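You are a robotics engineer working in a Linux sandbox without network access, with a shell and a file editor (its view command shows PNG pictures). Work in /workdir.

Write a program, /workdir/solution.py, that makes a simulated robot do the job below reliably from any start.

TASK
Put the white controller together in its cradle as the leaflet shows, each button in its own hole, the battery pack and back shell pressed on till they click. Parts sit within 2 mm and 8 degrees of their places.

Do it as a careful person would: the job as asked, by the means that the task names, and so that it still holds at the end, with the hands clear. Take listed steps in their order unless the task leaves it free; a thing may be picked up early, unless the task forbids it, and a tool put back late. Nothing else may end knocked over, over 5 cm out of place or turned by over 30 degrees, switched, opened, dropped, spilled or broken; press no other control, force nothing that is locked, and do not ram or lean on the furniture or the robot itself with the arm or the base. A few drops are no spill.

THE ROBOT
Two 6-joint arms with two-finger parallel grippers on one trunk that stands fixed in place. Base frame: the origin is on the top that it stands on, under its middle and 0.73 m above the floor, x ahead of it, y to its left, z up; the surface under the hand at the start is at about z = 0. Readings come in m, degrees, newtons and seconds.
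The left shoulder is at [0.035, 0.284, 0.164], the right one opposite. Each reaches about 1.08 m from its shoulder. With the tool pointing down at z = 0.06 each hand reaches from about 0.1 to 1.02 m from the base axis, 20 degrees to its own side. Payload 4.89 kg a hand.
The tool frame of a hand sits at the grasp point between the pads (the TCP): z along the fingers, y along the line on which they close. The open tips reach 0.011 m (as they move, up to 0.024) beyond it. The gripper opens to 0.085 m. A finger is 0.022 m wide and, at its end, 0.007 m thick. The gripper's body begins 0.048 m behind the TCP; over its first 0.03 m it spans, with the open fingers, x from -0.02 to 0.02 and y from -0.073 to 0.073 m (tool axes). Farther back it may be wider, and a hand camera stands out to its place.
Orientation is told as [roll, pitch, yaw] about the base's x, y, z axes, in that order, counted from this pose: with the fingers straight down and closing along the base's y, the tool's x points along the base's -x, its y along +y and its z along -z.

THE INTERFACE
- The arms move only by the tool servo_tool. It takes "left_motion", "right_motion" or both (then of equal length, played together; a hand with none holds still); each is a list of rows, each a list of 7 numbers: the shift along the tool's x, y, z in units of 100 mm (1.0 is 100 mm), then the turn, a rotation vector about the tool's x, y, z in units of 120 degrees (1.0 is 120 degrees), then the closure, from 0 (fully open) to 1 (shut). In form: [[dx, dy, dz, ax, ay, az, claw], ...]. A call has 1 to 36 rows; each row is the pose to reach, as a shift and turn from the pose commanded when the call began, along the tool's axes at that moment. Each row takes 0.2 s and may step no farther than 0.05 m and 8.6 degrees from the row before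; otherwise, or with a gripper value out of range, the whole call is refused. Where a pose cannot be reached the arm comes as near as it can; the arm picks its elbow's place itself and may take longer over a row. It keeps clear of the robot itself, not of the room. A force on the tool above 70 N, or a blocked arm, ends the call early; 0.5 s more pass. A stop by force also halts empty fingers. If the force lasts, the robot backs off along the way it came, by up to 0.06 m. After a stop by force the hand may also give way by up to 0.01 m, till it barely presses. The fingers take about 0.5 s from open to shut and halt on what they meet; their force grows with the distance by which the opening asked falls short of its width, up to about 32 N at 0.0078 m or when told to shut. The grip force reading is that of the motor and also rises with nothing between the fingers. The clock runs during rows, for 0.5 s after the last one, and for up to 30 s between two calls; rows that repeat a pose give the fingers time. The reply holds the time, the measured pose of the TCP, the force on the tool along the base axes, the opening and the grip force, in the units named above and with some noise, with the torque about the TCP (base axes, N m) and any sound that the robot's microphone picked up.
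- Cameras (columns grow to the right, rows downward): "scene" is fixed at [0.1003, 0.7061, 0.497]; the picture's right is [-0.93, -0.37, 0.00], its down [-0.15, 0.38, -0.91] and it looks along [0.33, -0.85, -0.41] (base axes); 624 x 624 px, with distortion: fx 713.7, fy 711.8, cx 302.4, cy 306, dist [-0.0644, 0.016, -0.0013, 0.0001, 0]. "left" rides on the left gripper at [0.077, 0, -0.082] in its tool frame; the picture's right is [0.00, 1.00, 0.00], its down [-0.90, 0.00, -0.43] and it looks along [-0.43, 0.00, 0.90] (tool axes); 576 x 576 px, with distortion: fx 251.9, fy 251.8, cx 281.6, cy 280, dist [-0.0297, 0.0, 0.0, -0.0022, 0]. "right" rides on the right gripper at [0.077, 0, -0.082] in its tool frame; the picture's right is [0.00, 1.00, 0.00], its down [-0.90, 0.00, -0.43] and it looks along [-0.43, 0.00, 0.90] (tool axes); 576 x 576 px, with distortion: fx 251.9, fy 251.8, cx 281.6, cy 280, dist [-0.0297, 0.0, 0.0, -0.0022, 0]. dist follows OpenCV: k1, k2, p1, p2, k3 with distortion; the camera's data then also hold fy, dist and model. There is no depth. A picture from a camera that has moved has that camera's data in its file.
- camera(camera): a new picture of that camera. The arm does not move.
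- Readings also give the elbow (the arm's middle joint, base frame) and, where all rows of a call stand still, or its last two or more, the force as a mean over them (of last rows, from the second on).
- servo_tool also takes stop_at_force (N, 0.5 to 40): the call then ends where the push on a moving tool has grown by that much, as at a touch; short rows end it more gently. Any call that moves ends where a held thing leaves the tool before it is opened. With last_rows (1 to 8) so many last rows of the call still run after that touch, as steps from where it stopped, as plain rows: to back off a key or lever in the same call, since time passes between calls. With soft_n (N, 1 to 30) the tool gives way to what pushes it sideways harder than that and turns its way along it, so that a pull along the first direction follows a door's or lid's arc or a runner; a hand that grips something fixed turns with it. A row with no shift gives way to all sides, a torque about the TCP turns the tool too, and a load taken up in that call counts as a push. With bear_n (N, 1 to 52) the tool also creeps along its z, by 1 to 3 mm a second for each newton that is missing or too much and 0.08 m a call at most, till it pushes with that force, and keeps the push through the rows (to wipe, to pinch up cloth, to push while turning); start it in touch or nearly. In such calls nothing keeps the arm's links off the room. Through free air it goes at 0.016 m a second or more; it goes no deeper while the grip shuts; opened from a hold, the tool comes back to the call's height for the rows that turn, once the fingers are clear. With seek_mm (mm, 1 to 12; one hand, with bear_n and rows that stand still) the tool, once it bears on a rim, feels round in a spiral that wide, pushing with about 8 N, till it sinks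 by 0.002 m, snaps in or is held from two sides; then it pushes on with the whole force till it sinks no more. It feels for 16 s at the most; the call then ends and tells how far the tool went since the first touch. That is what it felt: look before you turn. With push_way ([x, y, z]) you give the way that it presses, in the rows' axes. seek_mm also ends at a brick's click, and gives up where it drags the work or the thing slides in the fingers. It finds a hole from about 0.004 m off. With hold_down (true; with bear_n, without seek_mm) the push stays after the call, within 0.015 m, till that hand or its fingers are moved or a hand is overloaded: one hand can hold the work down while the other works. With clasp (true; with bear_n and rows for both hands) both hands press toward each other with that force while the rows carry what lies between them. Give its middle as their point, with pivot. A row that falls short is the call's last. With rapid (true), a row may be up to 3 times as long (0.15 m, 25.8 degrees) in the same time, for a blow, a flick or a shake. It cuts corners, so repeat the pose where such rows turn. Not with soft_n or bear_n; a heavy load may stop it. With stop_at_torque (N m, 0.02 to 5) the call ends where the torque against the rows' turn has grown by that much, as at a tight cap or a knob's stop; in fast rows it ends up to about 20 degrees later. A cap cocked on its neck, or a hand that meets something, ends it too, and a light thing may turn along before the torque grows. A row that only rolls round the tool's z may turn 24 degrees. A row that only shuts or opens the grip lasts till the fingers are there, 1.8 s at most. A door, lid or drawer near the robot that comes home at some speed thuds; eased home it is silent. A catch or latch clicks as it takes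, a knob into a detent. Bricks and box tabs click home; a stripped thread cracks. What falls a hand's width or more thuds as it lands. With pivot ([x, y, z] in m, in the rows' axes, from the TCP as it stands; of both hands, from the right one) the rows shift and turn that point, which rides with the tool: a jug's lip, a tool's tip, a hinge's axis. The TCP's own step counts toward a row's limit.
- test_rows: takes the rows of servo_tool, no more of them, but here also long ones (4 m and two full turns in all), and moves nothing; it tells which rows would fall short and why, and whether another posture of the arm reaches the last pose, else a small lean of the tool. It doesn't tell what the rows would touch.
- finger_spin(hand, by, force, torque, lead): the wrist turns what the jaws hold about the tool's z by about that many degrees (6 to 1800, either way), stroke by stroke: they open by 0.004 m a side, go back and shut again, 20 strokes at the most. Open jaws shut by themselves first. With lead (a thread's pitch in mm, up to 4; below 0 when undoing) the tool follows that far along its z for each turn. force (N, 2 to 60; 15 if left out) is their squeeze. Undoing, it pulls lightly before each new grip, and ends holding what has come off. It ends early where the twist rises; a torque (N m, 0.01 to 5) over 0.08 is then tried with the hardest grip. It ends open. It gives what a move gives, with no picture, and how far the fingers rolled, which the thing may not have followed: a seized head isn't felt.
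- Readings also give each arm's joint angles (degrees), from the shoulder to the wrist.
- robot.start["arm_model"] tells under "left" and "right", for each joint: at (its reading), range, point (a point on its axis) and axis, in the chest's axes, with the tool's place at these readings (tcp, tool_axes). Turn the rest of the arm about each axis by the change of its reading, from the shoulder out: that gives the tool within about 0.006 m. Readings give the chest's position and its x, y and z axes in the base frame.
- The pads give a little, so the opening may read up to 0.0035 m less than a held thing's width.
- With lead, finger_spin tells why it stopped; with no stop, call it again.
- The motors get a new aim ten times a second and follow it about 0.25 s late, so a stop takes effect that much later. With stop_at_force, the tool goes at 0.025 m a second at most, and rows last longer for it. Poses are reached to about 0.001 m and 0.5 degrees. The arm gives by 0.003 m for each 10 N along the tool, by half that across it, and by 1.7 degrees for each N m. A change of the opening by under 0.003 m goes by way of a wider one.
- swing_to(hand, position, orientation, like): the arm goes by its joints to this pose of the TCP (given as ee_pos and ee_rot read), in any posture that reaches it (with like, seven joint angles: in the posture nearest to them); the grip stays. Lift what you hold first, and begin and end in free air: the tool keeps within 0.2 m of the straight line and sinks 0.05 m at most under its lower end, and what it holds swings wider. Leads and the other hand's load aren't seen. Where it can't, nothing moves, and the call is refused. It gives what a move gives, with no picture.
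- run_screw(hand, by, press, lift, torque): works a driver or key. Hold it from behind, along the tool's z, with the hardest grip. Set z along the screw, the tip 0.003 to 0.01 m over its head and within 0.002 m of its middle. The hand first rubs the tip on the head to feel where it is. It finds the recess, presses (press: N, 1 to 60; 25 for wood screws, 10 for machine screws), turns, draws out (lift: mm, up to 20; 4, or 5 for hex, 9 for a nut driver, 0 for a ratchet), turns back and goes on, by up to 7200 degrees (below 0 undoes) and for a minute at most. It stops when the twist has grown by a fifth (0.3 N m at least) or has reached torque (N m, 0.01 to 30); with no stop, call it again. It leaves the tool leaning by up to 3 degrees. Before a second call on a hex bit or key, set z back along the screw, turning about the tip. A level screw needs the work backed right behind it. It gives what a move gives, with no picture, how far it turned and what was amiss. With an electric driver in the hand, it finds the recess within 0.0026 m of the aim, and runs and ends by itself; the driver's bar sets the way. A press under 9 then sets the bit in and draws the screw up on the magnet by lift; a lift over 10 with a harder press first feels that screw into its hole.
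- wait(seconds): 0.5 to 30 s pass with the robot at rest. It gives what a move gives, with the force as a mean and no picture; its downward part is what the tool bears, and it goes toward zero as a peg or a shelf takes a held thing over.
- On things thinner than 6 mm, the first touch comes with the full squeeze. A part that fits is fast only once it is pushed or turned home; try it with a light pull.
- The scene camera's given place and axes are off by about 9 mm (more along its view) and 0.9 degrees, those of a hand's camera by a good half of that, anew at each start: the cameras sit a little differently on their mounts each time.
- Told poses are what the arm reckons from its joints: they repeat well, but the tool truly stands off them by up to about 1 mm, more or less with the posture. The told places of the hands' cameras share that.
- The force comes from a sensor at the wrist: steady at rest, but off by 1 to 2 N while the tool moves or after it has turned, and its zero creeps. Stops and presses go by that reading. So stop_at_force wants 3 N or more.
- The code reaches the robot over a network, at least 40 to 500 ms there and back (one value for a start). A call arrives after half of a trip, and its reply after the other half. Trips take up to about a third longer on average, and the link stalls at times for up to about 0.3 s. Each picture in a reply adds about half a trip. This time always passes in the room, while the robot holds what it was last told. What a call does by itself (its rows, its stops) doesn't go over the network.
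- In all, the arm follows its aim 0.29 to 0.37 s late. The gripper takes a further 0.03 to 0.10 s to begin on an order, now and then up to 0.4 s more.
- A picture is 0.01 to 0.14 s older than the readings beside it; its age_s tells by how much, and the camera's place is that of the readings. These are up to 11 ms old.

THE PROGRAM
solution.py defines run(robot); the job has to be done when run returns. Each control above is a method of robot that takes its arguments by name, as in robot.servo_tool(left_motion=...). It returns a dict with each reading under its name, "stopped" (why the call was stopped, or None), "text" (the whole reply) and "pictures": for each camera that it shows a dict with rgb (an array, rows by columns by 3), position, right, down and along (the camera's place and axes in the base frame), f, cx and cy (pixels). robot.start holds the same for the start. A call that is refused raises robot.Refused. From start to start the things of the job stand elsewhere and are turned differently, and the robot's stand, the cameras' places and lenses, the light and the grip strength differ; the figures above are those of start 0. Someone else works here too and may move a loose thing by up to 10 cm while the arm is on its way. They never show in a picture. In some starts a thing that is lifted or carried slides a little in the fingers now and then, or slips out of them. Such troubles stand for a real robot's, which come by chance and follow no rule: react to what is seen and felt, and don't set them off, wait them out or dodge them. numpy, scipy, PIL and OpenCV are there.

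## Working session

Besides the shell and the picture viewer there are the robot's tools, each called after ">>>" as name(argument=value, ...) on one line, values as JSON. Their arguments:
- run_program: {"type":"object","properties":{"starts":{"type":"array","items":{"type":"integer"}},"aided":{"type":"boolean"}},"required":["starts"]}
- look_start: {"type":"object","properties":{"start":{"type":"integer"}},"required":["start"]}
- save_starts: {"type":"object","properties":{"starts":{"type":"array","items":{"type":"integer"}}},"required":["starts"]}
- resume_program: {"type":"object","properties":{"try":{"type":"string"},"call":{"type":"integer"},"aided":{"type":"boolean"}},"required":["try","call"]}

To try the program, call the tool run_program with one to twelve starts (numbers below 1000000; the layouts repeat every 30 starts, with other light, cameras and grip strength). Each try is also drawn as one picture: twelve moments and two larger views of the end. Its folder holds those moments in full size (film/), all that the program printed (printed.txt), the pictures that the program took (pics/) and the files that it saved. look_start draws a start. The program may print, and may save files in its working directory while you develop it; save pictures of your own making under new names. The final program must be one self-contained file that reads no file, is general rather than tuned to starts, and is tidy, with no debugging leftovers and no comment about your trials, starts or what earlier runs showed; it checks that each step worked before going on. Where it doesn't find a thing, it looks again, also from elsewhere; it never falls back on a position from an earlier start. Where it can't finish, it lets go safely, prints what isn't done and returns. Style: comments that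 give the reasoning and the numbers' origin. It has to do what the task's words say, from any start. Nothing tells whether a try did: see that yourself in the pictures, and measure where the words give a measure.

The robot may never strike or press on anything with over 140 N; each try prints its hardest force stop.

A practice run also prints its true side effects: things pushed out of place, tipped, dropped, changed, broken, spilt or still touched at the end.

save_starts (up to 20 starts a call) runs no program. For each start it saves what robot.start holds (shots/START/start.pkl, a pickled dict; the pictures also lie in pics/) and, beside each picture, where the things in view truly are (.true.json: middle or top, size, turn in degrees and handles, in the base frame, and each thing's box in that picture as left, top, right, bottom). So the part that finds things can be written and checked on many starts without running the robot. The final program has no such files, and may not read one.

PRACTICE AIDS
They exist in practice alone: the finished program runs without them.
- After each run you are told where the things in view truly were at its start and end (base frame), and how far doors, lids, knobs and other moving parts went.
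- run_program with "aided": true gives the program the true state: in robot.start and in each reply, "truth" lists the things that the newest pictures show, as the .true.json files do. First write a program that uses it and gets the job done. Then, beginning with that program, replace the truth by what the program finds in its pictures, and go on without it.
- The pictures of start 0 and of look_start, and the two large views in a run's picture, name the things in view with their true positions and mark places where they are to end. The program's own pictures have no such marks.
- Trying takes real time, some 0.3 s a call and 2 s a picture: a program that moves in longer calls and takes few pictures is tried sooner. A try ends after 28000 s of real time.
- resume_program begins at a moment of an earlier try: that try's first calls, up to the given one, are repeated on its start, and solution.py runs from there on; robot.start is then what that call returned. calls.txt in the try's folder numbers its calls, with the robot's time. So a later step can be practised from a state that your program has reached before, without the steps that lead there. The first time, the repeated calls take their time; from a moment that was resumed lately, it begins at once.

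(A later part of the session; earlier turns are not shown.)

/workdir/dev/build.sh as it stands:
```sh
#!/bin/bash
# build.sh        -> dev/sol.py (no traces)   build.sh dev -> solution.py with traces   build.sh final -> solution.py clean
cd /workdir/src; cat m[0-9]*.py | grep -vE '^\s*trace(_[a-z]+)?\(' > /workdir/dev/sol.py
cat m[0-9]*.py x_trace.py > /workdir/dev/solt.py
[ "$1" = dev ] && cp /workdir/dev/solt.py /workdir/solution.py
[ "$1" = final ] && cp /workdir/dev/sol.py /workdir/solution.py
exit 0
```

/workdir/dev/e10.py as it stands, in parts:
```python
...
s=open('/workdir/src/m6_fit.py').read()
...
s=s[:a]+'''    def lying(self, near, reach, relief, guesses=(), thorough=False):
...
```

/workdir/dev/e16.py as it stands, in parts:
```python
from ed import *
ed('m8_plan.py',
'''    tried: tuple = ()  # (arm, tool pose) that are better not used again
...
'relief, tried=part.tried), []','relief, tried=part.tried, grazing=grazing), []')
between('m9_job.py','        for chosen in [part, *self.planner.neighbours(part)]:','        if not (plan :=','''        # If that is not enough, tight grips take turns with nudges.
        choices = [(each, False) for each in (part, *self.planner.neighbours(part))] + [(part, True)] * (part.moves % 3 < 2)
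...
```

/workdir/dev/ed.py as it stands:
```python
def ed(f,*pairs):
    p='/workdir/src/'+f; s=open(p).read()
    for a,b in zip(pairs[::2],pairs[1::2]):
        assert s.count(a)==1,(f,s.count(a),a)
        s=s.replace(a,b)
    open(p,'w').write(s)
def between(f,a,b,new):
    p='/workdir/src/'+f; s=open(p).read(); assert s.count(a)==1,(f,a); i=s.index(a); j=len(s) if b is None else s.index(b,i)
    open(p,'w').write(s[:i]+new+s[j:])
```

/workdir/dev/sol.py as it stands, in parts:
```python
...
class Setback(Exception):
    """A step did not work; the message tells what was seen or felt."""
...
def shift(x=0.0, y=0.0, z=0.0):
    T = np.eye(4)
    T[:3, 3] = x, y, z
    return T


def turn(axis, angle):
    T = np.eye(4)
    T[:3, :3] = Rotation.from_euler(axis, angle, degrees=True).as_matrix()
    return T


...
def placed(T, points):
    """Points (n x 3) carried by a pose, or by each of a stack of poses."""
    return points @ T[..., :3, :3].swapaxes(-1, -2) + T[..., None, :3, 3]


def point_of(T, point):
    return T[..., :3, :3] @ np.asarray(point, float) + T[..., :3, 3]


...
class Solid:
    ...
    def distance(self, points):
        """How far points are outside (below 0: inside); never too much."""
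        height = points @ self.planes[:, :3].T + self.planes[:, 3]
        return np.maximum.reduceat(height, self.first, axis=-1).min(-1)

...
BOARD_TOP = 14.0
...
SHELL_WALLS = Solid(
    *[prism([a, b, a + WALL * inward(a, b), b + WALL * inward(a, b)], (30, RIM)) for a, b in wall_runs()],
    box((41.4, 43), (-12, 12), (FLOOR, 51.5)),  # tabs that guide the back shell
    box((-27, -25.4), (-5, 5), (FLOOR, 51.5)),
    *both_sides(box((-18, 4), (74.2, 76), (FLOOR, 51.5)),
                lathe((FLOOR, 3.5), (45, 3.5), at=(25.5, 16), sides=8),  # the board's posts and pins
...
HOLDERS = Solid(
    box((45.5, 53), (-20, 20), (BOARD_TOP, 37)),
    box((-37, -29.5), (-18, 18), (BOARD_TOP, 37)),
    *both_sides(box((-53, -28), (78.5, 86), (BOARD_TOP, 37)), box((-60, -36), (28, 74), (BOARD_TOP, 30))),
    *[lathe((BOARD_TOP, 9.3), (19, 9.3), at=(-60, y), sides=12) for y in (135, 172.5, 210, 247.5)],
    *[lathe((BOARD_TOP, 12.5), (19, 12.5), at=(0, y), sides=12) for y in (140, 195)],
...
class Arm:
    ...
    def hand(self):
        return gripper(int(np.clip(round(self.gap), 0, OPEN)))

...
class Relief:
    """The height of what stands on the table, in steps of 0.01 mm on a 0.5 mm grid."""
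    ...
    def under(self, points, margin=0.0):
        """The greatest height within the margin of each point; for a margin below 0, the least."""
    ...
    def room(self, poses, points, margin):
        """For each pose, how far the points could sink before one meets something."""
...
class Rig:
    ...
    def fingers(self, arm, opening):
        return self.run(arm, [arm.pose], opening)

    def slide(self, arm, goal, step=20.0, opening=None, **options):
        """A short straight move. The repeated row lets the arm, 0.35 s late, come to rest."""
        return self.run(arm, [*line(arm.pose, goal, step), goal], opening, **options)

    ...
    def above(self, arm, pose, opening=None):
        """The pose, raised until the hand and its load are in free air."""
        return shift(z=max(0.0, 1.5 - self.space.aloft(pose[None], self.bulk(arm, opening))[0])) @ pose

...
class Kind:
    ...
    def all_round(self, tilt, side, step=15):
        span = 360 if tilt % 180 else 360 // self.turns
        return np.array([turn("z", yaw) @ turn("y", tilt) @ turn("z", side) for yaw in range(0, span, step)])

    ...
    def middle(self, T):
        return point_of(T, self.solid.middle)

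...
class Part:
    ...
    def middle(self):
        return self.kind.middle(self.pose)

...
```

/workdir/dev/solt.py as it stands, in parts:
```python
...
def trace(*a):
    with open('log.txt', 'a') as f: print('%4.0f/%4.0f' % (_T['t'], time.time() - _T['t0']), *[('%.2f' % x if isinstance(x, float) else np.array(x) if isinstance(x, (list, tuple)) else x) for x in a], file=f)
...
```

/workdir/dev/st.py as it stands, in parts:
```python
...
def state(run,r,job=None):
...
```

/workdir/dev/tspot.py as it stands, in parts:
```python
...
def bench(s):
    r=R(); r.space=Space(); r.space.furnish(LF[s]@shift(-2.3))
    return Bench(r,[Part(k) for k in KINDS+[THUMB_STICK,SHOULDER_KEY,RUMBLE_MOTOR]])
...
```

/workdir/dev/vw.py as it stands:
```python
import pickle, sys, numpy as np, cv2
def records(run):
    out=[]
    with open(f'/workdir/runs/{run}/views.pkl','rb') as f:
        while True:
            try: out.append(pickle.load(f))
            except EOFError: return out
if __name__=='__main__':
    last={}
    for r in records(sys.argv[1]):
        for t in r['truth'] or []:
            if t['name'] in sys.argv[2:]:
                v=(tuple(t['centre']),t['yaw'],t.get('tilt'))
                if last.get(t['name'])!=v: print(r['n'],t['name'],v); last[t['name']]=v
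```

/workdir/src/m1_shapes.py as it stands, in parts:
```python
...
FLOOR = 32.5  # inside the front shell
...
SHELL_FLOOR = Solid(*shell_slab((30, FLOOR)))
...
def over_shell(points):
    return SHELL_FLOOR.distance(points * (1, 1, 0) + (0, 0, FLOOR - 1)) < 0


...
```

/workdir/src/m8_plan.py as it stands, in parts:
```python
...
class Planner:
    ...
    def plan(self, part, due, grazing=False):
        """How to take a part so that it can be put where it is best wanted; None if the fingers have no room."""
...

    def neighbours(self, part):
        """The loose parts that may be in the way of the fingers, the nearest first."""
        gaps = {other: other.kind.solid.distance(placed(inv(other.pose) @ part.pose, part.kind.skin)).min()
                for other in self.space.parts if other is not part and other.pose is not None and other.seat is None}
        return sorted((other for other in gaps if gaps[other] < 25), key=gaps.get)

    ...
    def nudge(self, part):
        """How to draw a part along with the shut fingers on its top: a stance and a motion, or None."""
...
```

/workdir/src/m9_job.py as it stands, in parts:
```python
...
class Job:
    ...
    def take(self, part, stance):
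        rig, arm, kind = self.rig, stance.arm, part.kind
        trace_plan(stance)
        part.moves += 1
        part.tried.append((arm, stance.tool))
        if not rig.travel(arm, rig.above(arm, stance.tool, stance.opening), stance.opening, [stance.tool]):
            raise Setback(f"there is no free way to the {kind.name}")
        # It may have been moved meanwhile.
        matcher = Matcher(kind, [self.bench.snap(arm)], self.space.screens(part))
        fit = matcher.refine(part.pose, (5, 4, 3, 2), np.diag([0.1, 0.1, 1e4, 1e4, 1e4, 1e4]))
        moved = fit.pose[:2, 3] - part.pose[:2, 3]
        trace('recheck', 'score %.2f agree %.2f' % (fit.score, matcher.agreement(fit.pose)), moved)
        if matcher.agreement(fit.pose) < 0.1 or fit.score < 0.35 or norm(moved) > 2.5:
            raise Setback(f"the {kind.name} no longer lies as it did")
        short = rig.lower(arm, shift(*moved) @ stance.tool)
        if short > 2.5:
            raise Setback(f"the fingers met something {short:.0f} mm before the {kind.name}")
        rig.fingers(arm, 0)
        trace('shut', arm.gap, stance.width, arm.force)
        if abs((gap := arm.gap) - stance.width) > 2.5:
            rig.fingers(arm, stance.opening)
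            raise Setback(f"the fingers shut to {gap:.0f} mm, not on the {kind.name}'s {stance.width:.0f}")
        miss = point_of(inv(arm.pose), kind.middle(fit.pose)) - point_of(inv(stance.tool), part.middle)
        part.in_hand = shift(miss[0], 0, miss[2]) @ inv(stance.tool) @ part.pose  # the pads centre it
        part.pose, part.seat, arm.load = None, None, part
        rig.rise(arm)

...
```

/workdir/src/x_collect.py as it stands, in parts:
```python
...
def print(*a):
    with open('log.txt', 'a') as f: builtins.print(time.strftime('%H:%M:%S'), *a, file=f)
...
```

View /tmp/s.png

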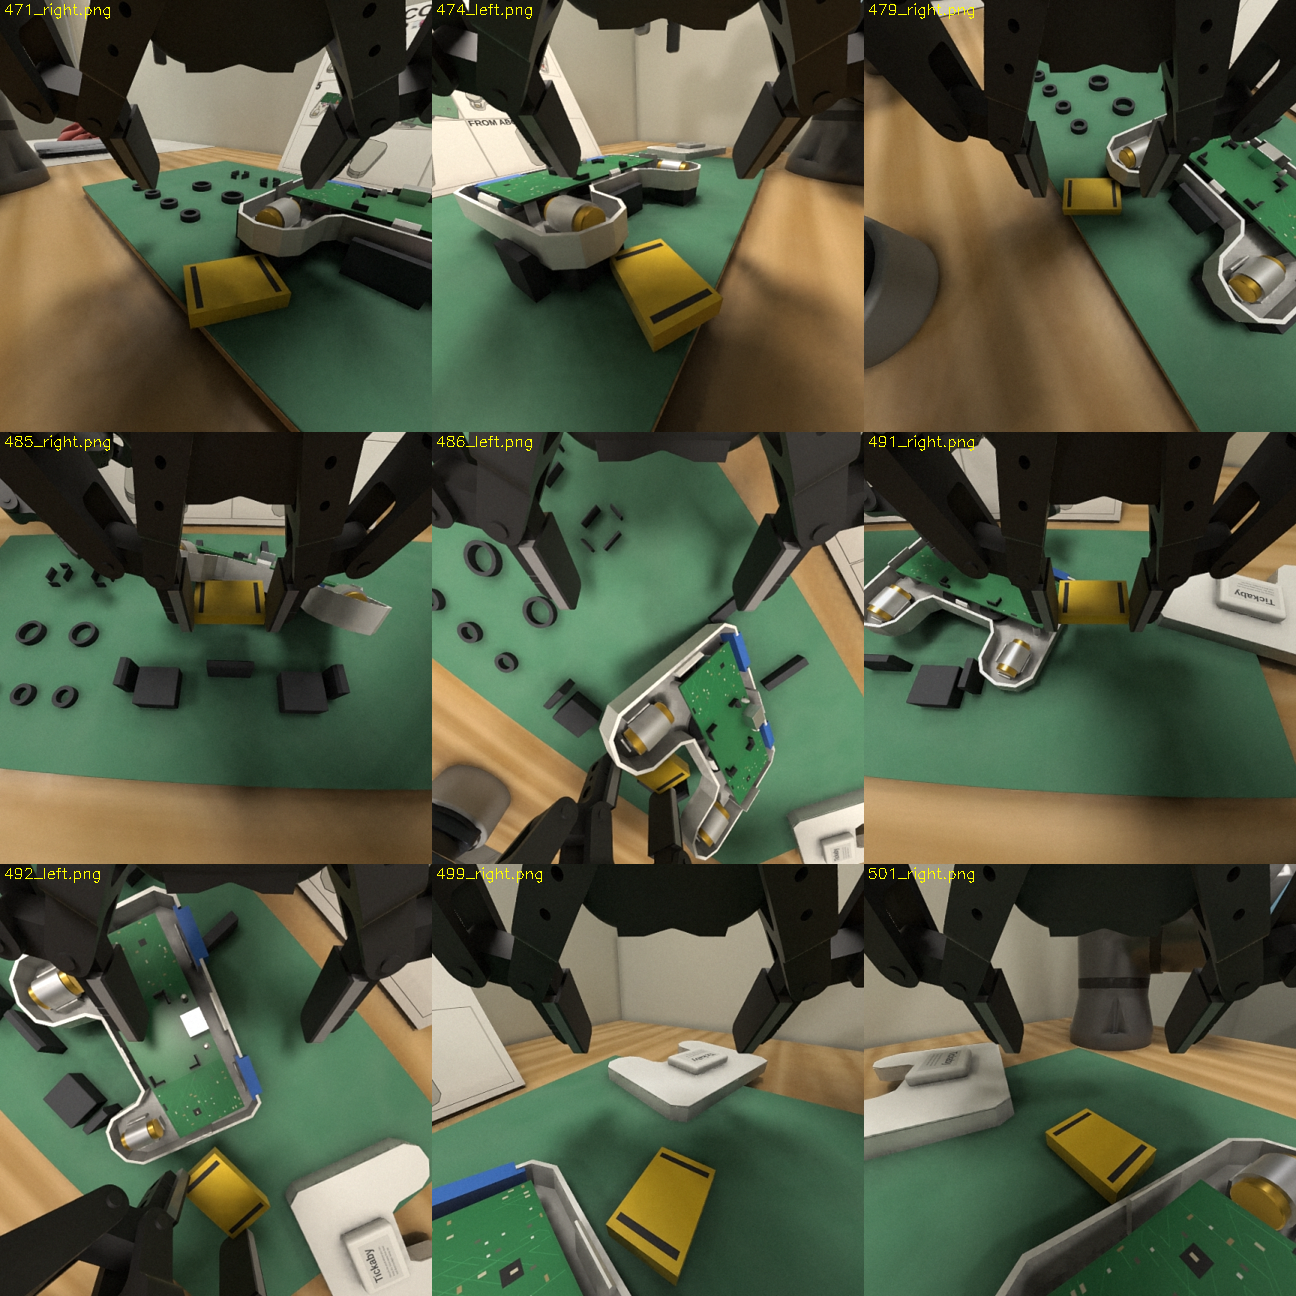

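```bash
cd /workdir && sed -n '/^class Relief/,$p' src/m2_kin.py; sed -n '/^class Solid/,$p' src/m0_head.py
```

```text
class Relief:
    """The height of what stands on the table, in steps of 0.01 mm on a 0.5 mm grid."""

    CELL, STEP = 0.5, 0.01
    LOW, HIGH = np.array([-330, -560]), np.array([450, 560])

    def __init__(self, bodies=(), under=None):
        shape = ((self.HIGH - self.LOW) / self.CELL).astype(int)
        self.height = np.zeros(shape, np.uint16) if under is None else under.height.copy()
        self.grown = {}
        for solid, T in bodies:
            for piece, faces in zip(solid.pieces, solid.faces):
                self._raise(placed(T, piece), faces @ inv(T))

    def _cells(self, points):
        cells = np.rint((points[..., :2] - self.LOW) / self.CELL).astype(np.int32)
        return np.clip(cells, 0, np.array(self.height.shape) - 1)

    def _raise(self, corners, faces):
        cells = self._cells(corners)
        low, high = cells.min(0), cells.max(0) + 1
        cover = np.zeros(high - low, np.uint8)
        cv2.fillConvexPoly(cover, cv2.convexHull((cells - low)[:, ::-1].astype(np.int32)), 1)
        x, y = (np.arange(low[k], high[k]) * self.CELL + self.LOW[k] for k in (0, 1))
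        top = np.full(cover.shape, corners[:, 2].max())
        for a, b, c, d in faces[faces[:, 2] > 0.2]:
            top = np.minimum(top, -(a * x[:, None] + b * y + d) / c)
        patch = self.height[low[0]:high[0], low[1]:high[1]]
        np.maximum(patch, (top.clip(0) / self.STEP).round().astype(np.uint16) * cover, out=patch)

    def under(self, points, margin=0.0):
        """The greatest height within the margin of each point; for a margin below 0, the least."""
        if margin not in self.grown:
            size = 2 * round(abs(margin) / self.CELL) + 1
            around = cv2.getStructuringElement(cv2.MORPH_ELLIPSE if margin < 10 else cv2.MORPH_RECT, (size, size))
            self.grown[margin] = (cv2.erode if margin < 0 else cv2.dilate)(self.height, around)
        cells = self._cells(points)
        return self.grown[margin][cells[..., 0], cells[..., 1]] * self.STEP

    def room(self, poses, points, margin):
        """For each pose, how far the points could sink before one meets something."""
        rooms = [np.zeros(0)]
        for k in range(0, len(poses), 200):
            at = placed(poses[k:k + 200], points)
            rooms.append((at[..., 2] - self.under(at, margin)).min(-1))
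        return np.concatenate(rooms)


class Space:
    """Where the arms may go. The robot keeps clear of itself but not of the room."""

    CLEAR = 54.0  # no loose part reaches this high, wherever it may have been put
    ROOMY = 12.0
    WALLS = (400.0, 620.0)  # how far the bench's corner leaves room ahead and to the right

    def __init__(self):
        self.parts = []
        self.furnish(None)

    def furnish(self, leaflet, board=np.eye(4)):
        """Sets up what stays where it is, given two poses; with None, nothing of it has been found yet."""
        self.leaflet, self.board = leaflet, board
        shell = [(solid, np.eye(4)) for solid in (SHELL_FLOOR, SHELL_RIBS, SHELL_WALLS)]
        self.fixtures = [] if leaflet is None else [(BOARD, board), (HOLDERS, board), (LEAFLET, leaflet), *shell]
        self.fixed = Relief(self.fixtures)
        self.skyline = self.skyline_of = None

    def bodies(self, but=()):
        return [(part.kind.solid, part.pose) for part in self.parts if part not in but and part.pose is not None]

    def relief(self, *but):
        return Relief(self.bodies(but), self.fixed)

    def covered(self, part):
        """Whether another part lies over this one."""
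        points = placed(part.pose, part.kind.skin)
        over = self.relief(part).under(points, -1.0)
        own = Relief([(part.kind.solid, part.pose)], self.fixed).under(points, 1.0)
        return (over > own + 1).sum() > 3

    def screens(self, *but):
        """All that may hide something, as (solid, pose, grown by)."""
        return [(*fixture, -0.4) for fixture in self.fixtures] + [(*body, 0.0) for body in self.bodies(but)]

    def slack(self, arm, poses):
        """For each pose, the links' least gap to the room and the robot; below 0 if out of reach."""
        q = arm.joints(poses)
        slack = np.nan_to_num(self.ROOMY + 3 * np.minimum(q - JOINT_LOW, JOINT_HIGH - q).min(-1), nan=-99.0)
        good = slack > 0
        if good.any():
            foot, links, wrist, hand = arm.balls(poses[good])
            moving = np.concatenate([links, wrist, hand], 1)
            trunk = np.c_[placed(inv(arm.frame), TRUNK[:, :3]), TRUNK[:, 3]]
            upper = np.concatenate([links[:, 8:], wrist, hand[:, :4]], 1)  # the relief sees to the rest
            gaps = [slack[good], ball_gap(hand, np.concatenate([foot, links], 1)), ball_gap(moving, trunk),
                    ball_gap(wrist, np.concatenate([foot, links[:, :17]], 1)),
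                    (upper[..., 2] - upper[..., 3]).min(1) - self.CLEAR]
            if self.leaflet is not None:
                gaps += [(LEAFLET.distance(placed(inv(self.leaflet), upper[..., :3])) - upper[..., 3]).min(1),
                         self.WALLS[0] - (moving[..., 0] + moving[..., 3]).max(1),
                         self.WALLS[1] + (moving[..., 1] - moving[..., 3]).min(1)]
            slack[good] = np.min(gaps, 0)
        return slack

    def usable(self, arm, poses, others=None):
        """Whether each pose is well in reach, with the other arm in one of the given poses or at rest."""
        good = self.slack(arm, poses) > self.ROOMY
        if good.any():
            gaps = [arm.gap_to_other(poses[good], rest) for rest in others or arm.other.rests()]
            good[good] = np.max(gaps, 0) > self.ROOMY + 3
        return good

    def aloft(self, poses, points, margin=6.0):
        """How far the points stay above all that is known and all that may lie about."""
        tall = [(solid, T) for solid, T in self.bodies() if placed(T, solid.corners)[:, 2].max() > self.CLEAR - 3]
        if self.skyline_of != (key := [T.tobytes() for _, T in tall]):
            self.skyline, self.skyline_of = Relief(tall, self.fixed), key
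        lowest = (poses[:, 2, :3] @ points.T).min(1) + poses[:, 2, 3]
        return np.minimum(self.skyline.room(poses, points, margin) - 4, lowest - self.CLEAR)

    def ways(self, arm, goal, points, other_pose):
        """Yields ways through free air, the lowest and most direct first."""
        ends = np.array([arm.pose, goal])
        # An end that is a little tight itself must not rule out every way.
        height = min(0.0, self.aloft(ends, points).min()) - 0.5
        slack = min(5.0, self.slack(arm, ends).min() - 1)
        gaps = arm.gap_to_other(ends, other_pose)
        apart = min(self.ROOMY, gaps.min() - 1)
        for stops in self._detours(arm, *ends) if gaps[1] > -8 else ():
            stops = [ends[0], *stops, goal]
            legs = [arm.sweep(a, b) for a, b in zip(stops, stops[1:])]
            if all(legs):
                way = [ends[0]] + [T for leg in legs for T in leg]
                probe = paced(way, 12.0, 6.0)
                if (self.slack(arm, probe).min() >= slack and self.aloft(probe, points).min() >= height
                        and arm.gap_to_other(probe, other_pose).min() >= apart):
                    yield way

    @staticmethod
    def _detours(arm, start, goal):
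        yield []
        for lift in (12, 30, 70, 140):
            top = min(start[2, 3], goal[2, 3]) + lift
            yield [shift(z=top - T[2, 3]) @ T for T in (start, goal) if T[2, 3] < top]
        # Otherwise the hand is turned, upright, at a place with more room.
        random = np.random.default_rng(0)
        rolls = arm.joints(np.array([start, goal]))[:, 5]
        for _ in range(25):
            share = random.uniform(0.2, 1.0)
            roomy = point_of(inv(arm.frame) @ arm.mirror, random.uniform((230, -220, 120), (360, 0, 300)))
            stops = np.array([shift(*(T[:3, 3] + share * (roomy - T[:3, 3]))) @ TOOL_DOWN for T in (start, goal)])
            stops = arm.rolled(stops, rolls)
            if stops:
                yield stops
class Solid:
    """A union of convex pieces, each given by its corners."""

    def __init__(self, *pieces):
        self.pieces = pieces
        self.hulls = [ConvexHull(piece) for piece in pieces]
        self.faces = [np.unique(hull.equations.round(5), axis=0) for hull in self.hulls]
        self.planes = np.vstack(self.faces)
        self.first = np.cumsum([0] + [len(f) for f in self.faces[:-1]])
        self.corners = np.vstack(pieces)
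        self.splits = np.cumsum([len(piece) for piece in pieces[:-1]], dtype=int)
        self.middle = (self.corners.min(0) + self.corners.max(0)) / 2
        self.radius = norm(self.corners - self.middle, axis=1).max()

    def distance(self, points):
        """How far points are outside (below 0: inside); never too much."""
        height = points @ self.planes[:, :3].T + self.planes[:, 3]
        return np.maximum.reduceat(height, self.first, axis=-1).min(-1)

    def hides(self, eye, points, grow):
        """Whether the solid, grown by so much, cuts the sight line to each point."""
        a = points @ self.planes[:, :3].T + self.planes[:, 3] - grow
        b = eye @ self.planes[:, :3].T + self.planes[:, 3] - grow
        t = a / np.where(a == b, -1e-9, a - b)
        enter = np.maximum.reduceat(np.where(a > b, t, 0), self.first, axis=1)
        leave = np.minimum.reduceat(np.where(a > b, 1, t), self.first, axis=1)
        return (np.maximum(enter, 0) < np.minimum(leave, 1)).any(1)

    def skin(self, spacing):
        """Points that cover the surface."""
        points = [self.corners]
        for piece, hull in zip(self.pieces, self.hulls):
            for triangle in piece[hull.simplices]:
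                n = int(np.ceil(1.5 * norm(triangle - np.roll(triangle, 1, 0), axis=1).max() / spacing))
                i, j = np.triu_indices(n + 1)
                points.append(np.c_[i, j - i, n - j] @ triangle / n)
        points = np.vstack(points)
        keep = np.unique((points / spacing).round(), axis=0, return_index=True)[1]
        return points[keep]

    @cached_property
    def edges(self):
        """Samples of the outer edges: places, directions and both faces' normals."""
        spacing = np.clip(self.radius / 20, 1.0, 3.0)
        rows = []
        for piece, hull in zip(self.pieces, self.hulls):
            for face, k in product(range(len(hull.simplices)), range(3)):
                other = hull.neighbors[face, k]
                n1, n2 = hull.equations[[face, other], :3]
                if other > face and n1 @ n2 < 0.9999:
                    a, b = piece[np.delete(hull.simplices[face], k)]
                    n = max(1, round(norm(b - a) / spacing))
                    rows += [(a + (b - a) * (i + 0.5) / n, unit(b - a), n1, n2) for i in range(n)]
        at, along, n1, n2 = np.array(rows).transpose(1, 0, 2)
        # Where two pieces join, one of an edge's faces is buried: that is no edge.
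        free = np.ones(len(at), bool)
        for n, m in ((n1, n2), (n2, n1)):
            onto_face = unit(n * (n * m).sum(1, keepdims=True) - m)
            free &= self.distance(at + 0.1 * n + 0.05 * onto_face) > 0
        return at[free], along[free], n1[free], n2[free]
```

```bash
cd /workdir && cat src/m1_shapes.py; sed -n '/^def placed/,/^class Solid/p' src/m0_head.py
```

```text
# ------------------------------------------------------------------------ shapes
# Sizes of the kit, measured in calibrated close pictures. A part's own frame has
# its origin underneath it, and its axes are the work frame's when it is seated.

BOARD_TOP = 14.0
FLOOR = 32.5  # inside the front shell
RIM = 46.3
WALL = 2.1
HALF_OUTLINE = [(45.1, 70), (35.1, 78.1), (-57, 78.1), (-68.1, 70.1), (-72.1, 56),
                (-68.1, 42), (-59, 34.9), (-37, 31.9), (-29.1, 25.9)]
OUTLINE = np.array(HALF_OUTLINE + [(x, -y) for x, y in HALF_OUTLINE[::-1]])
KEY_GAP = (33, 63)  # the far wall is open between these distances from the middle
# Step 2 of the leaflet tells which button goes where. This order leaves the fingers the most room.
BUTTON_HOLES = {"teal": (11, 59), "pink": (-2, 46), "purple": (11, 33), "orange": (24, 46)}
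STICK_HOLES = [(-12, 20), (-12, -20)]
CROSS_HOLE = (11, -46)


def chamfered(xs, ys, top, chamfer):
    """A box with a lead-in round its underside."""
    inward = np.array([chamfer, -chamfer])
    return np.vstack([box(xs, ys, (chamfer, top)), box(xs + inward, ys + inward, [0])])


def along_x(piece, height):
    return placed(shift(z=height) @ turn("y", 90), piece)


def wall_runs():
    """Start and end of each straight run of the shell's wall, anticlockwise."""
    far, (inner, outer) = OUTLINE[0, 0], KEY_GAP
    runs = list(zip(OUTLINE[:-1], OUTLINE[1:]))
    runs += [((far, a), (far, b)) for a, b in ((-70, -outer), (-inner, inner), (outer, 70))]
    return np.array(runs)


def inward(a, b):
    return unit(np.array([a[1] - b[1], b[0] - a[0]]))


def shell_slab(zs):
    """The controller's outline, filled: the body and the two handles."""
    body = HALF_OUTLINE[:2] + [(-29.1, 78.1)]
    handle = [(-37, 78.1)] + HALF_OUTLINE[2:8]
    neck = [(-29.1, 78.1), (-37, 78.1)] + HALF_OUTLINE[7:]
    return [np.vstack(both_sides(prism(body, zs))), *both_sides(prism(handle, zs), prism(neck, zs))]


SHELL_WALLS = Solid(
    *[prism([a, b, a + WALL * inward(a, b), b + WALL * inward(a, b)], (30, RIM)) for a, b in wall_runs()],
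    box((41.4, 43), (-12, 12), (FLOOR, 51.5)),  # tabs that guide the back shell
    box((-27, -25.4), (-5, 5), (FLOOR, 51.5)),
    *both_sides(box((-18, 4), (74.2, 76), (FLOOR, 51.5)),
                lathe((FLOOR, 3.5), (45, 3.5), at=(25.5, 16), sides=8),  # the board's posts and pins
                lathe((45, 1.8), (52, 1.8), at=(25.5, 16), sides=8),
                lathe((FLOOR, 3.2), (45, 3.2), at=(-16, 60), sides=8)))
SHELL_FLOOR = Solid(*shell_slab((30, FLOOR)))
SHELL_RIBS = Solid(
    *[lathe((FLOOR, 7.2), (36, 7.2), at=hole, sides=12) for hole in BUTTON_HOLES.values()],
    *both_sides(box((37.6, 39.6), (36, 60), (FLOOR, 38.4)),  # behind a shoulder key
                box((-55, -39), (44.5, 46.5), (FLOOR, 41)),  # round a motor
                box((-55, -39), (65.5, 67.5), (FLOOR, 41)),
                box((-33, -31), (51, 61), (FLOOR, 40.5)),
                box((-63, -61), (51, 61), (FLOOR, 40.5))))

BOARD = Solid(box((-115, 165), (-320, 320), (0, BOARD_TOP)))
BOARD_TILES = Solid(*[box((x, x + 70), (y, y + 80), (BOARD_TOP - 1, BOARD_TOP))  # small, as the lens bends long edges
                      for x in range(-115, 165, 70) for y in range(-320, 320, 80)])
# What is fixed on the work board, all of it black: the cradle and the parts' holders.
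HOLDERS = Solid(
    box((45.5, 53), (-20, 20), (BOARD_TOP, 37)),
    box((-37, -29.5), (-18, 18), (BOARD_TOP, 37)),
    *both_sides(box((-53, -28), (78.5, 86), (BOARD_TOP, 37)), box((-60, -36), (28, 74), (BOARD_TOP, 30))),
    *[lathe((BOARD_TOP, 9.3), (19, 9.3), at=(-60, y), sides=12) for y in (135, 172.5, 210, 247.5)],
    *[lathe((BOARD_TOP, 12.5), (19, 12.5), at=(0, y), sides=12) for y in (140, 195)],
    *[box((63, 97), (y - 12.5, y + 12.5), (BOARD_TOP, 20)) for y in (142.5, 197.5)],
    *both_sides(box((97, 137), (36, 44), (BOARD_TOP, 23))))
# An A3 sheet that leans back on a stand; the origin is the middle of its lower edge.
LEAN_BACK = 140 / 265
LEAFLET = Solid(np.vstack([box((0, 193), (-210, 210), [0]), box([140], (-210, 210), [265])]))
SHEET = Solid(*[box((0, 3), (y, y + 35), (0, 265)) @ [[1, 0, 0], [0, 1, 0], [LEAN_BACK, 0, 1]]
                for y in range(-210, 210, 35)])

BUTTON = Solid(lathe((0, 3.5), (1.4, 4.85), (9.5, 4.85)), lathe((9.5, 6.2), (17.6, 6.2)))
STICK = Solid(lathe((0, 7.4), (1.2, 8.5), (4, 8.5)), lathe((4, 4), (9.6, 4)),
              lathe((9.6, 4.5), (14, 9.1), (18.1, 9.1)), lathe((18.1, 12.5), (19.5, 12.5)),
              lathe((19.5, 5.5), (28.1, 5.5)))
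CROSS = Solid(chamfered((-11.7, 11.7), (-4, 4), 8.4, 1.1), chamfered((-4, 4), (-11.7, 11.7), 8.4, 1.1),
              lathe((8.4, 14.9), (9.7, 14.9)), lathe((9.7, 6), (18, 6)))
KEY = Solid(chamfered((-1.2, 1.2), (-17.5, 17.5), 12.7, 0.8), chamfered((1.2, 7.7), (-14.5, 14.5), 12.7, 1.2))
MOTOR = Solid(along_x(lathe((-9.1, 9), (9.1, 9)), 9), along_x(lathe((-13.5, 7.2), (13.5, 7.2)), 9))
CIRCUIT = Solid(box((-26, 26), (-66, 66), (0, 1.6)), box((12.5, 25.5), (-7, 7), (1.6, 11)),
                *both_sides(box((-23, -21), (17.5, 24), (1.6, 5)), box((11, 13), (17.5, 24), (1.6, 5)),  # clips
                            box((-21, -15), (23.7, 25.7), (1.6, 5)), box((5, 11), (23.7, 25.7), (1.6, 5)),
                            lathe((1.6, 2.1), (1.75, 2.1), at=(20, 16), sides=8)))  # holes, as marks
BATTERY = Solid(box((-15, 15), (-23, 23), (0, 10)), *both_sides(box((-13, 13), (16.5, 19.5), (10, 10.15))))
BACK = Solid(*shell_slab((0, 14.4)), chamfered((-21, 19), (-28, 28), 9.3, 2.5) * (1, 1, -1) + (0, 0, 23.7))


def over_shell(points):
    return SHELL_FLOOR.distance(points * (1, 1, 0) + (0, 0, FLOOR - 1)) < 0


def tip_reach(gap):
    """How far the finger tips reach beyond the TCP: they swing on a 57 mm link."""
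    return np.sqrt(57.0 ** 2 - (gap / 2 - 5.9) ** 2) - 32.7


class Gripper:
    """The hand's shape in the tool frame, at one opening."""

    def __init__(self, gap):
        y, tip = gap / 2, tip_reach(gap)
        pad = np.vstack([box((-11, 11), (y, y + 7), (tip - 37.5, tip - 2)), box((-9, 9), (y, y + 7), [tip])])
        back = box((-8, 8), (y + 7, y + 13), (tip - 40, tip - 6))
        links = np.vstack([box((-16, 16), (y, y + 31), [tip - 38]), box((-20, 20), (y, y + 34), [tip - 55]),
                           box((-20, 20), (8, 73), [-78]), box((-20, 20), [73], [-52])])
        palm = np.vstack([box((-20, 20), (-22, 22), [-48]), lathe((-72, 38), (-142, 38), sides=12)])
        camera = [box((64, 103), (-15, 15), (-128, -75)), box((30, 64), (-15, 15), (-135, -115))]
        self.fingers = Solid(*both_sides(pad, back))
        self.body = Solid(*both_sides(links), palm, *camera)
        self.in_sight = Solid(*both_sides(pad, back, links), palm)

    @cached_property
    def finger_points(self):
        return self.fingers.skin(2.5)

    @cached_property
    def body_points(self):
        return self.body.skin(11.0)


@lru_cache(maxsize=None)
def gripper(gap):
    return Gripper(gap)
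def placed(T, points):
    """Points (n x 3) carried by a pose, or by each of a stack of poses."""
    return points @ T[..., :3, :3].swapaxes(-1, -2) + T[..., None, :3, 3]


def point_of(T, point):
    return T[..., :3, :3] @ np.asarray(point, float) + T[..., :3, 3]


def flattened(T, height):
    """The shift and turn in the table's plane that move a point at this height as T does."""
    return shift(*point_of(T, (0, 0, height))[:2]) @ turn("z", np.degrees(np.arctan2(T[1, 0], T[0, 0])))


def line(A, B, step, angle=8.0):
    """Poses from A (left out) to B, at most `step` and `angle` apart."""
    d = difference(B, A)
    n = max(1, int(np.ceil(max(norm(d[:3]) / step, norm(d[3:]) / angle))))
    return np.array([twist(d * k / n, A[:3, 3]) @ A for k in range(1, n + 1)])


def box(xs, ys, zs):
    return np.array(list(product(xs, ys, zs)), float)


def prism(outline, zs):
    return np.array([(x, y, z) for x, y in outline for z in zs], float)


def lathe(*profile, at=(0.0, 0.0), sides=28):
    """A turned piece from its (height, radius) pairs."""
    a = np.arange(sides) * 2 * np.pi / sides
    mean = 1 + (np.pi / sides) ** 2 / 3  # gives the polygon the circle's mean radius
    return np.vstack([np.c_[at[0] + mean * r * np.cos(a), at[1] + mean * r * np.sin(a), 0 * a + z]
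                      for z, r in profile])


def both_sides(*pieces):
    return [piece * (1, side, 1) for piece in pieces for side in (1, -1)]


class Solid:
```

```bash
cd /workdir/dev && python - <<'E'
from ed import ed
ed('m1_shapes.py', '''def over_shell(points):
    return SHELL_FLOOR.distance(points * (1, 1, 0) + (0, 0, FLOOR - 1)) < 0
''', '''def over_shell(points, margin=0.0):
    """Whether points lie within the shell's outline, seen from above."""
    return SHELL_FLOOR.distance(points * (1, 1, 0) + (0, 0, FLOOR - 1)) < margin
''')
ed('m8_plan.py', '''    def neighbours(self, part):
''', '''    def way_out(self, part, arm):
        """The shift that draws a gripped part from under the shell, lest it lift that out of its cradle; or None."""
        points = placed(part.pose, part.kind.skin)
        beneath = points[over_shell(points, 2.0) & (points[:, 2] < FLOOR)]
        if not len(beneath) or (over_shell(part.middle) and points[:, 2].max() > FLOOR):  # or it stands in a hole
            return None
        bodies = [*self.space.fixtures[:3], *(body for body in self.space.bodies([part]) if not over_shell(body[1][:3, 3]))]
        ground, relief, ways = Relief(bodies), self.space.relief(part), []
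        for yaw in range(0, 360, 15):
            steps = np.array([shift(*point_of(turn("z", yaw), (far, 0, 1))) for far in range(2, 62, 2)])
            if not (under := over_shell(placed(steps, points), 4.0).any(1)).all():
                steps = steps[:under.argmin() + 1]
                rooms = np.array([ground.room(steps, points, 0.0),
                                  relief.room(steps @ arm.pose, arm.hand.finger_points, 0.5),
                                  relief.room(steps @ arm.pose, arm.hand.body_points, 6.0)])
                ways.append((len(steps) - 5 * rooms.clip(-3, 0).sum(), steps[-1]))
        return min(ways, key=lambda way: way[0])[1]

    def neighbours(self, part):
''')
ed('m9_job.py', '''        part.in_hand = shift(miss[0], 0, miss[2]) @ inv(stance.tool) @ part.pose  # the pads centre it
''', '''        if (way_out := self.planner.way_out(part, arm)) is not None:
            trace('WAY OUT', way_out[:3, 3])
            if rig.slide(arm, way_out @ arm.pose, 3.0, stop_at_force=8.0)["stopped"]:
                rig.fingers(arm, stance.opening)
                raise Setback(f"the {kind.name} does not come out from under the front shell")
        part.in_hand = shift(miss[0], 0, miss[2]) @ inv(stance.tool) @ part.pose  # the pads centre it
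''')
E
./build.sh; cat st.py | head -40; sed -n 1,30p mkstuck.py
```

```text
# rebuild the program's state from a run's views.pkl
import os; os.environ['OMP_NUM_THREADS']='1'
import pickle, sys, time, cv2, numpy as np
from vw import records
from sol import *
import sol
np.set_printoptions(suppress=True,linewidth=200,precision=2)
class Fake:
    class Refused(Exception): pass
    def __init__(s,start): s.start=start; s.calls=[]; s.t=0
    def servo_tool(s,**k):
        r=dict(s.start); r['stopped']=None; r['text']=''
        for a in s.arms:
            rows=k.get(a.side+'_motion'); T=a.told; gap=a.gap
            if rows:
                P=[T@twist(np.array(x[:6])*(100,100,100,120,120,120)) for x in rows]; s.calls.append((a,[inv(a.frame)@p for p in [T]+P])); T=P[-1]; s.t+=.2*len(rows)+.8
                if a.load is None: gap=85*(1-rows[-1][6])
            r[a.side+'_ee_pos']=T[:3,3]/1000; r[a.side+'_ee_rot']=Rotation.from_matrix((T@TOOL_DOWN)[:3,:3]).as_euler('xyz',degrees=True); r[a.side+'_finger_gap']=gap/1000
        return r
    def test_rows(s,**k): return dict(text='')
def picture(r):
    p=dict(r['pic']); p['rgb']=cv2.imdecode(p['rgb'],1); return p
def state(run,r,job=None):
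    if job is None:
        f=Fake(pickle.load(open(f'/workdir/runs/{run}/start.pkl','rb'))); job=Job(f); f.arms=job.rig.arms
    for a in job.rig.arms:
        a.frame,a.mount,a.white=r['cal'][a.side]; a.told,a.gap=(r['told'],r['gap']) if a.side==r['side'] else (r['other'],r['ogap'])
        k=r['loads'][a.side]; a.load=None if k is None else job.bench.parts[k]
    for p,(pose,ih,seat) in zip(job.bench.parts,r['parts']): p.pose,p.in_hand,p.seat=pose,ih,seat
    if r['leaflet'] is not None and (job.space.leaflet is None or not np.allclose(job.space.leaflet,r['leaflet'])): job.space.furnish(r['leaflet'])
    return job
def view_of(job,r):
    state(None,r,job); a=job.rig.arms[r['side']=='right']; v=View(a,picture(r)); v.r=r
    if job.space.leaflet is not None: v.backdrop=backdrop(v,job.space)
    return v
def truth(r,name):
    F=inv(r['cal']['left'][0]); return [(point_of(F,np.array(t['centre'])*1000),t.get('tilt'),t['yaw']) for t in r['truth'] if t['name']==name]
from st import *
import re,glob
out=[]
for d in sorted(glob.glob('/workdir/runs/01[789]_*')+glob.glob('/workdir/runs/02*')):
    run=d.split('/')[-1]; R=records(run); L=open(d+'/log.txt').read().split('\n'); seen=set()
    for i,l in enumerate(L):
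        m=re.search(r'NUDGE (\w+ \w+)|SETBACK there is no room to take the (\w+ \w+)|SNATCH (\w+ \w+)',l)
        if not m: continue
        name=m.group(1) or m.group(2) or m.group(3); n=next((int(x.split()[-2]) for x in L[i:] if ' pic ' in x),None)
        if n is None: continue
        job=state(run,R[n]); 
        for k,p in enumerate(job.bench.parts):
            if p.kind.name==name and p.pose is not None and p.seat is None and norm(p.middle[:2])<110 and k not in seen:
                seen.add(k); r=dict(R[n]); r['pic']=None; out.append((run,r,k))
pickle.dump(out,open('/workdir/dev/stuck.pkl','wb')); print(len(out))
```

```bash
cd /workdir/dev && python - <<'E'
from ed import ed, between
between('m8_plan.py', '    def way_out(self', '    def neighbours', '''    def way_out(self, part, arm, pose):
        """The shift that draws a gripped part from under the shell, lest it lift that out of its cradle; or None."""
        points = placed(pose, part.kind.skin)
        in_a_hole = over_shell(part.kind.middle(pose)) and points[:, 2].max() > FLOOR
        if in_a_hole or not over_shell(points[points[:, 2] < FLOOR], 2.0).any():
            return None
        relief, ways = self.space.relief(part), []
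        for yaw in range(0, 360, 15):
            steps = np.array([shift(*point_of(turn("z", yaw), (far, 0, 1))) for far in range(2, 62, 2)])
            steps = steps[:1 + over_shell(placed(steps, points), 4.0).any(1).sum()]
            rooms = np.array([HOLDERS.distance(placed(inv(self.space.board) @ steps, points)).min(1),
                              relief.room(steps @ arm.pose, arm.hand.finger_points, 0.5),
                              relief.room(steps @ arm.pose, arm.hand.body_points, 6.0)])
            ways.append((len(steps) - 5 * rooms.clip(-3, 0).sum(), steps[-1]))  # short, and rubbing on nothing
        return min(ways, key=lambda way: way[0])[1]

''')
ed('m9_job.py', '''        if (way_out := self.planner.way_out(part, arm)) is not None:
''', '''        in_hand = shift(miss[0], 0, miss[2]) @ inv(stance.tool) @ part.pose  # the pads centre it
        if (way_out := self.planner.way_out(part, arm, arm.pose @ in_hand)) is not None:
''', '''        part.in_hand = shift(miss[0], 0, miss[2]) @ inv(stance.tool) @ part.pose  # the pads centre it
        part.pose, part.seat, arm.load = None, None, part
''', '''        part.in_hand, part.pose, part.seat, arm.load = in_hand, None, None, part
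''')
E
./build.sh; cat > wo.py <<'E'
from st import *
run='021_start49'; R=records(run); job=state(run,R[30]); rng=np.random.default_rng(0)
for p in job.bench.parts: p.pose=None; p.in_hand=None; p.seat=None
for a in job.rig.arms: a.load=None
n=0
while n<24:
    p=job.bench.parts[rng.choice([0,4,6,7,9,12,12,12,12,11,13])]; k=p.kind
    tilt,side=[(0,0),*k.rests][rng.integers(len(k.rests)+1)]
    T=k.all_round(tilt,side,10); T=T[rng.integers(len(T))]@shift(*-k.solid.middle)
    T=shift(*rng.uniform((-130,-150),(110,150)),BOARD_TOP-placed(T,k.solid.corners)[:,2].min())@T
    P=placed(T,k.skin)
    if min(s.distance(P).min() for s in (HOLDERS,SHELL_FLOOR,SHELL_WALLS))<0.3 or not over_shell(P).any(): continue
    p.pose=T; p.last_seen=p.middle; n+=1
    st=job.planner.plan(p,True) or job.planner.plan(p,True,True)
    if st:
        a=st.arm; told,gap=a.told,a.gap; a.told=a.frame@st.tool; a.gap=st.width; t=time.time()
        w=job.planner.way_out(p,a,T); print(k.name,p.middle,tilt,'under %.2f'%over_shell(P).mean(),None if w is None else w[:3,3],'%.2f'%(time.time()-t)); a.told,a.gap=told,gap
    else:
        g=job.planner.nudge(p); print(k.name,p.middle,tilt,'under %.2f'%over_shell(P).mean(),'no grip; nudge',g and g[1][:3,3])
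    p.pose=None
E
python wo.py
```

```text
shoulder key [30.95 44.16 20.35] 0 under 1.00 no grip; nudge None
teal button [-10.62   8.79  20.23] 90 under 1.00 no grip; nudge None
shoulder key [  4.51 -63.47  20.35] 180 under 1.00 no grip; nudge None
circuit board [ 41.51 -99.88  19.5 ] 0 under 0.24 [ 23.   -39.84   1.  ] 0.33
battery pack [-10.01  73.23  19.07] 0 under 0.60 no grip; nudge None
back shell [  80.61 -123.96   25.85] 0 under 0.04 [28.  0.  1.] 1.76
shoulder key [-9.12 76.03 20.35] 180 under 0.61 no grip; nudge None
battery pack [-88.95 -32.5   19.08] 180 under 0.02 [-3.   5.2  1. ] 0.38
battery pack [ 5.46 -4.65 19.08] 180 under 1.00 no grip; nudge None
battery pack [ 37.08 -51.61  19.08] 180 under 0.71 no grip; nudge None
teal button [ 31.95 -41.15  20.04] 81 under 1.00 no grip; nudge None
battery pack [ -5.24 -21.98  19.07] 0 under 0.97 no grip; nudge None
battery pack [ 19.99 -25.81  19.08] 180 under 1.00 no grip; nudge None
shoulder key [10.52 69.87 18.45] 90 under 0.99 no grip; nudge None
battery pack [ 36.97 -91.36  19.07] 0 under 0.07 [-1.55 -5.8   1.  ] 0.38
battery pack [ 40.79 103.23  19.07] 0 under 0.01 [5.2 3.  1. ] 0.34
battery pack [19.74 27.57 19.07] 0 under 0.99 no grip; nudge None
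teal button [ 26.56 -75.43  20.04] 81 under 0.62 no grip; nudge None
battery pack [ 9.66 70.78 19.07] 0 under 0.64 no grip; nudge None
battery pack [43.08 52.98 19.07] 0 under 0.54 [32.84  8.8   1.  ] 0.45
cross pad [14.4  86.86 23.  ] 0 under 0.11 [ 6.   10.39  1.  ] 0.59
circuit board [  -7.58 -103.96   19.5 ] 0 under 0.21 [ -0. -46.   1.] 0.33
battery pack [ 6.9  45.92 19.07] 0 under 1.00 no grip; nudge None
shoulder key [ 21.71 -59.69  20.35] 180 under 1.00 no grip; nudge None
```

```bash
cd /workdir && dev/build.sh dev && python -c "import solution" && grep -n "^_DROP" solution.py && cat dev/sm.sh
```

```text
2371:_DROP = 0
#!/bin/bash
# sm.sh 015 : setbacks and the sequence of advances of each start of a run
for d in /workdir/runs/$1_start*; do [ -f $d/log.txt ] || continue; echo "## $(basename $d)"; awk '/=== advance/{t=$1+0; printf "%s%d ", substr($(NF-1),1,4),t} /SETBACK|SLID|Error|PEAK/{if(c[substr($0,12,45)]++<2){s=$0; sub(/\/ *[0-9]+ /," ",s); printf "\n   %s\n", substr(s,1,130)}} / press /{printf "[press] "} END{print ""}' $d/log.txt | grep -v '^ *$'; done
```

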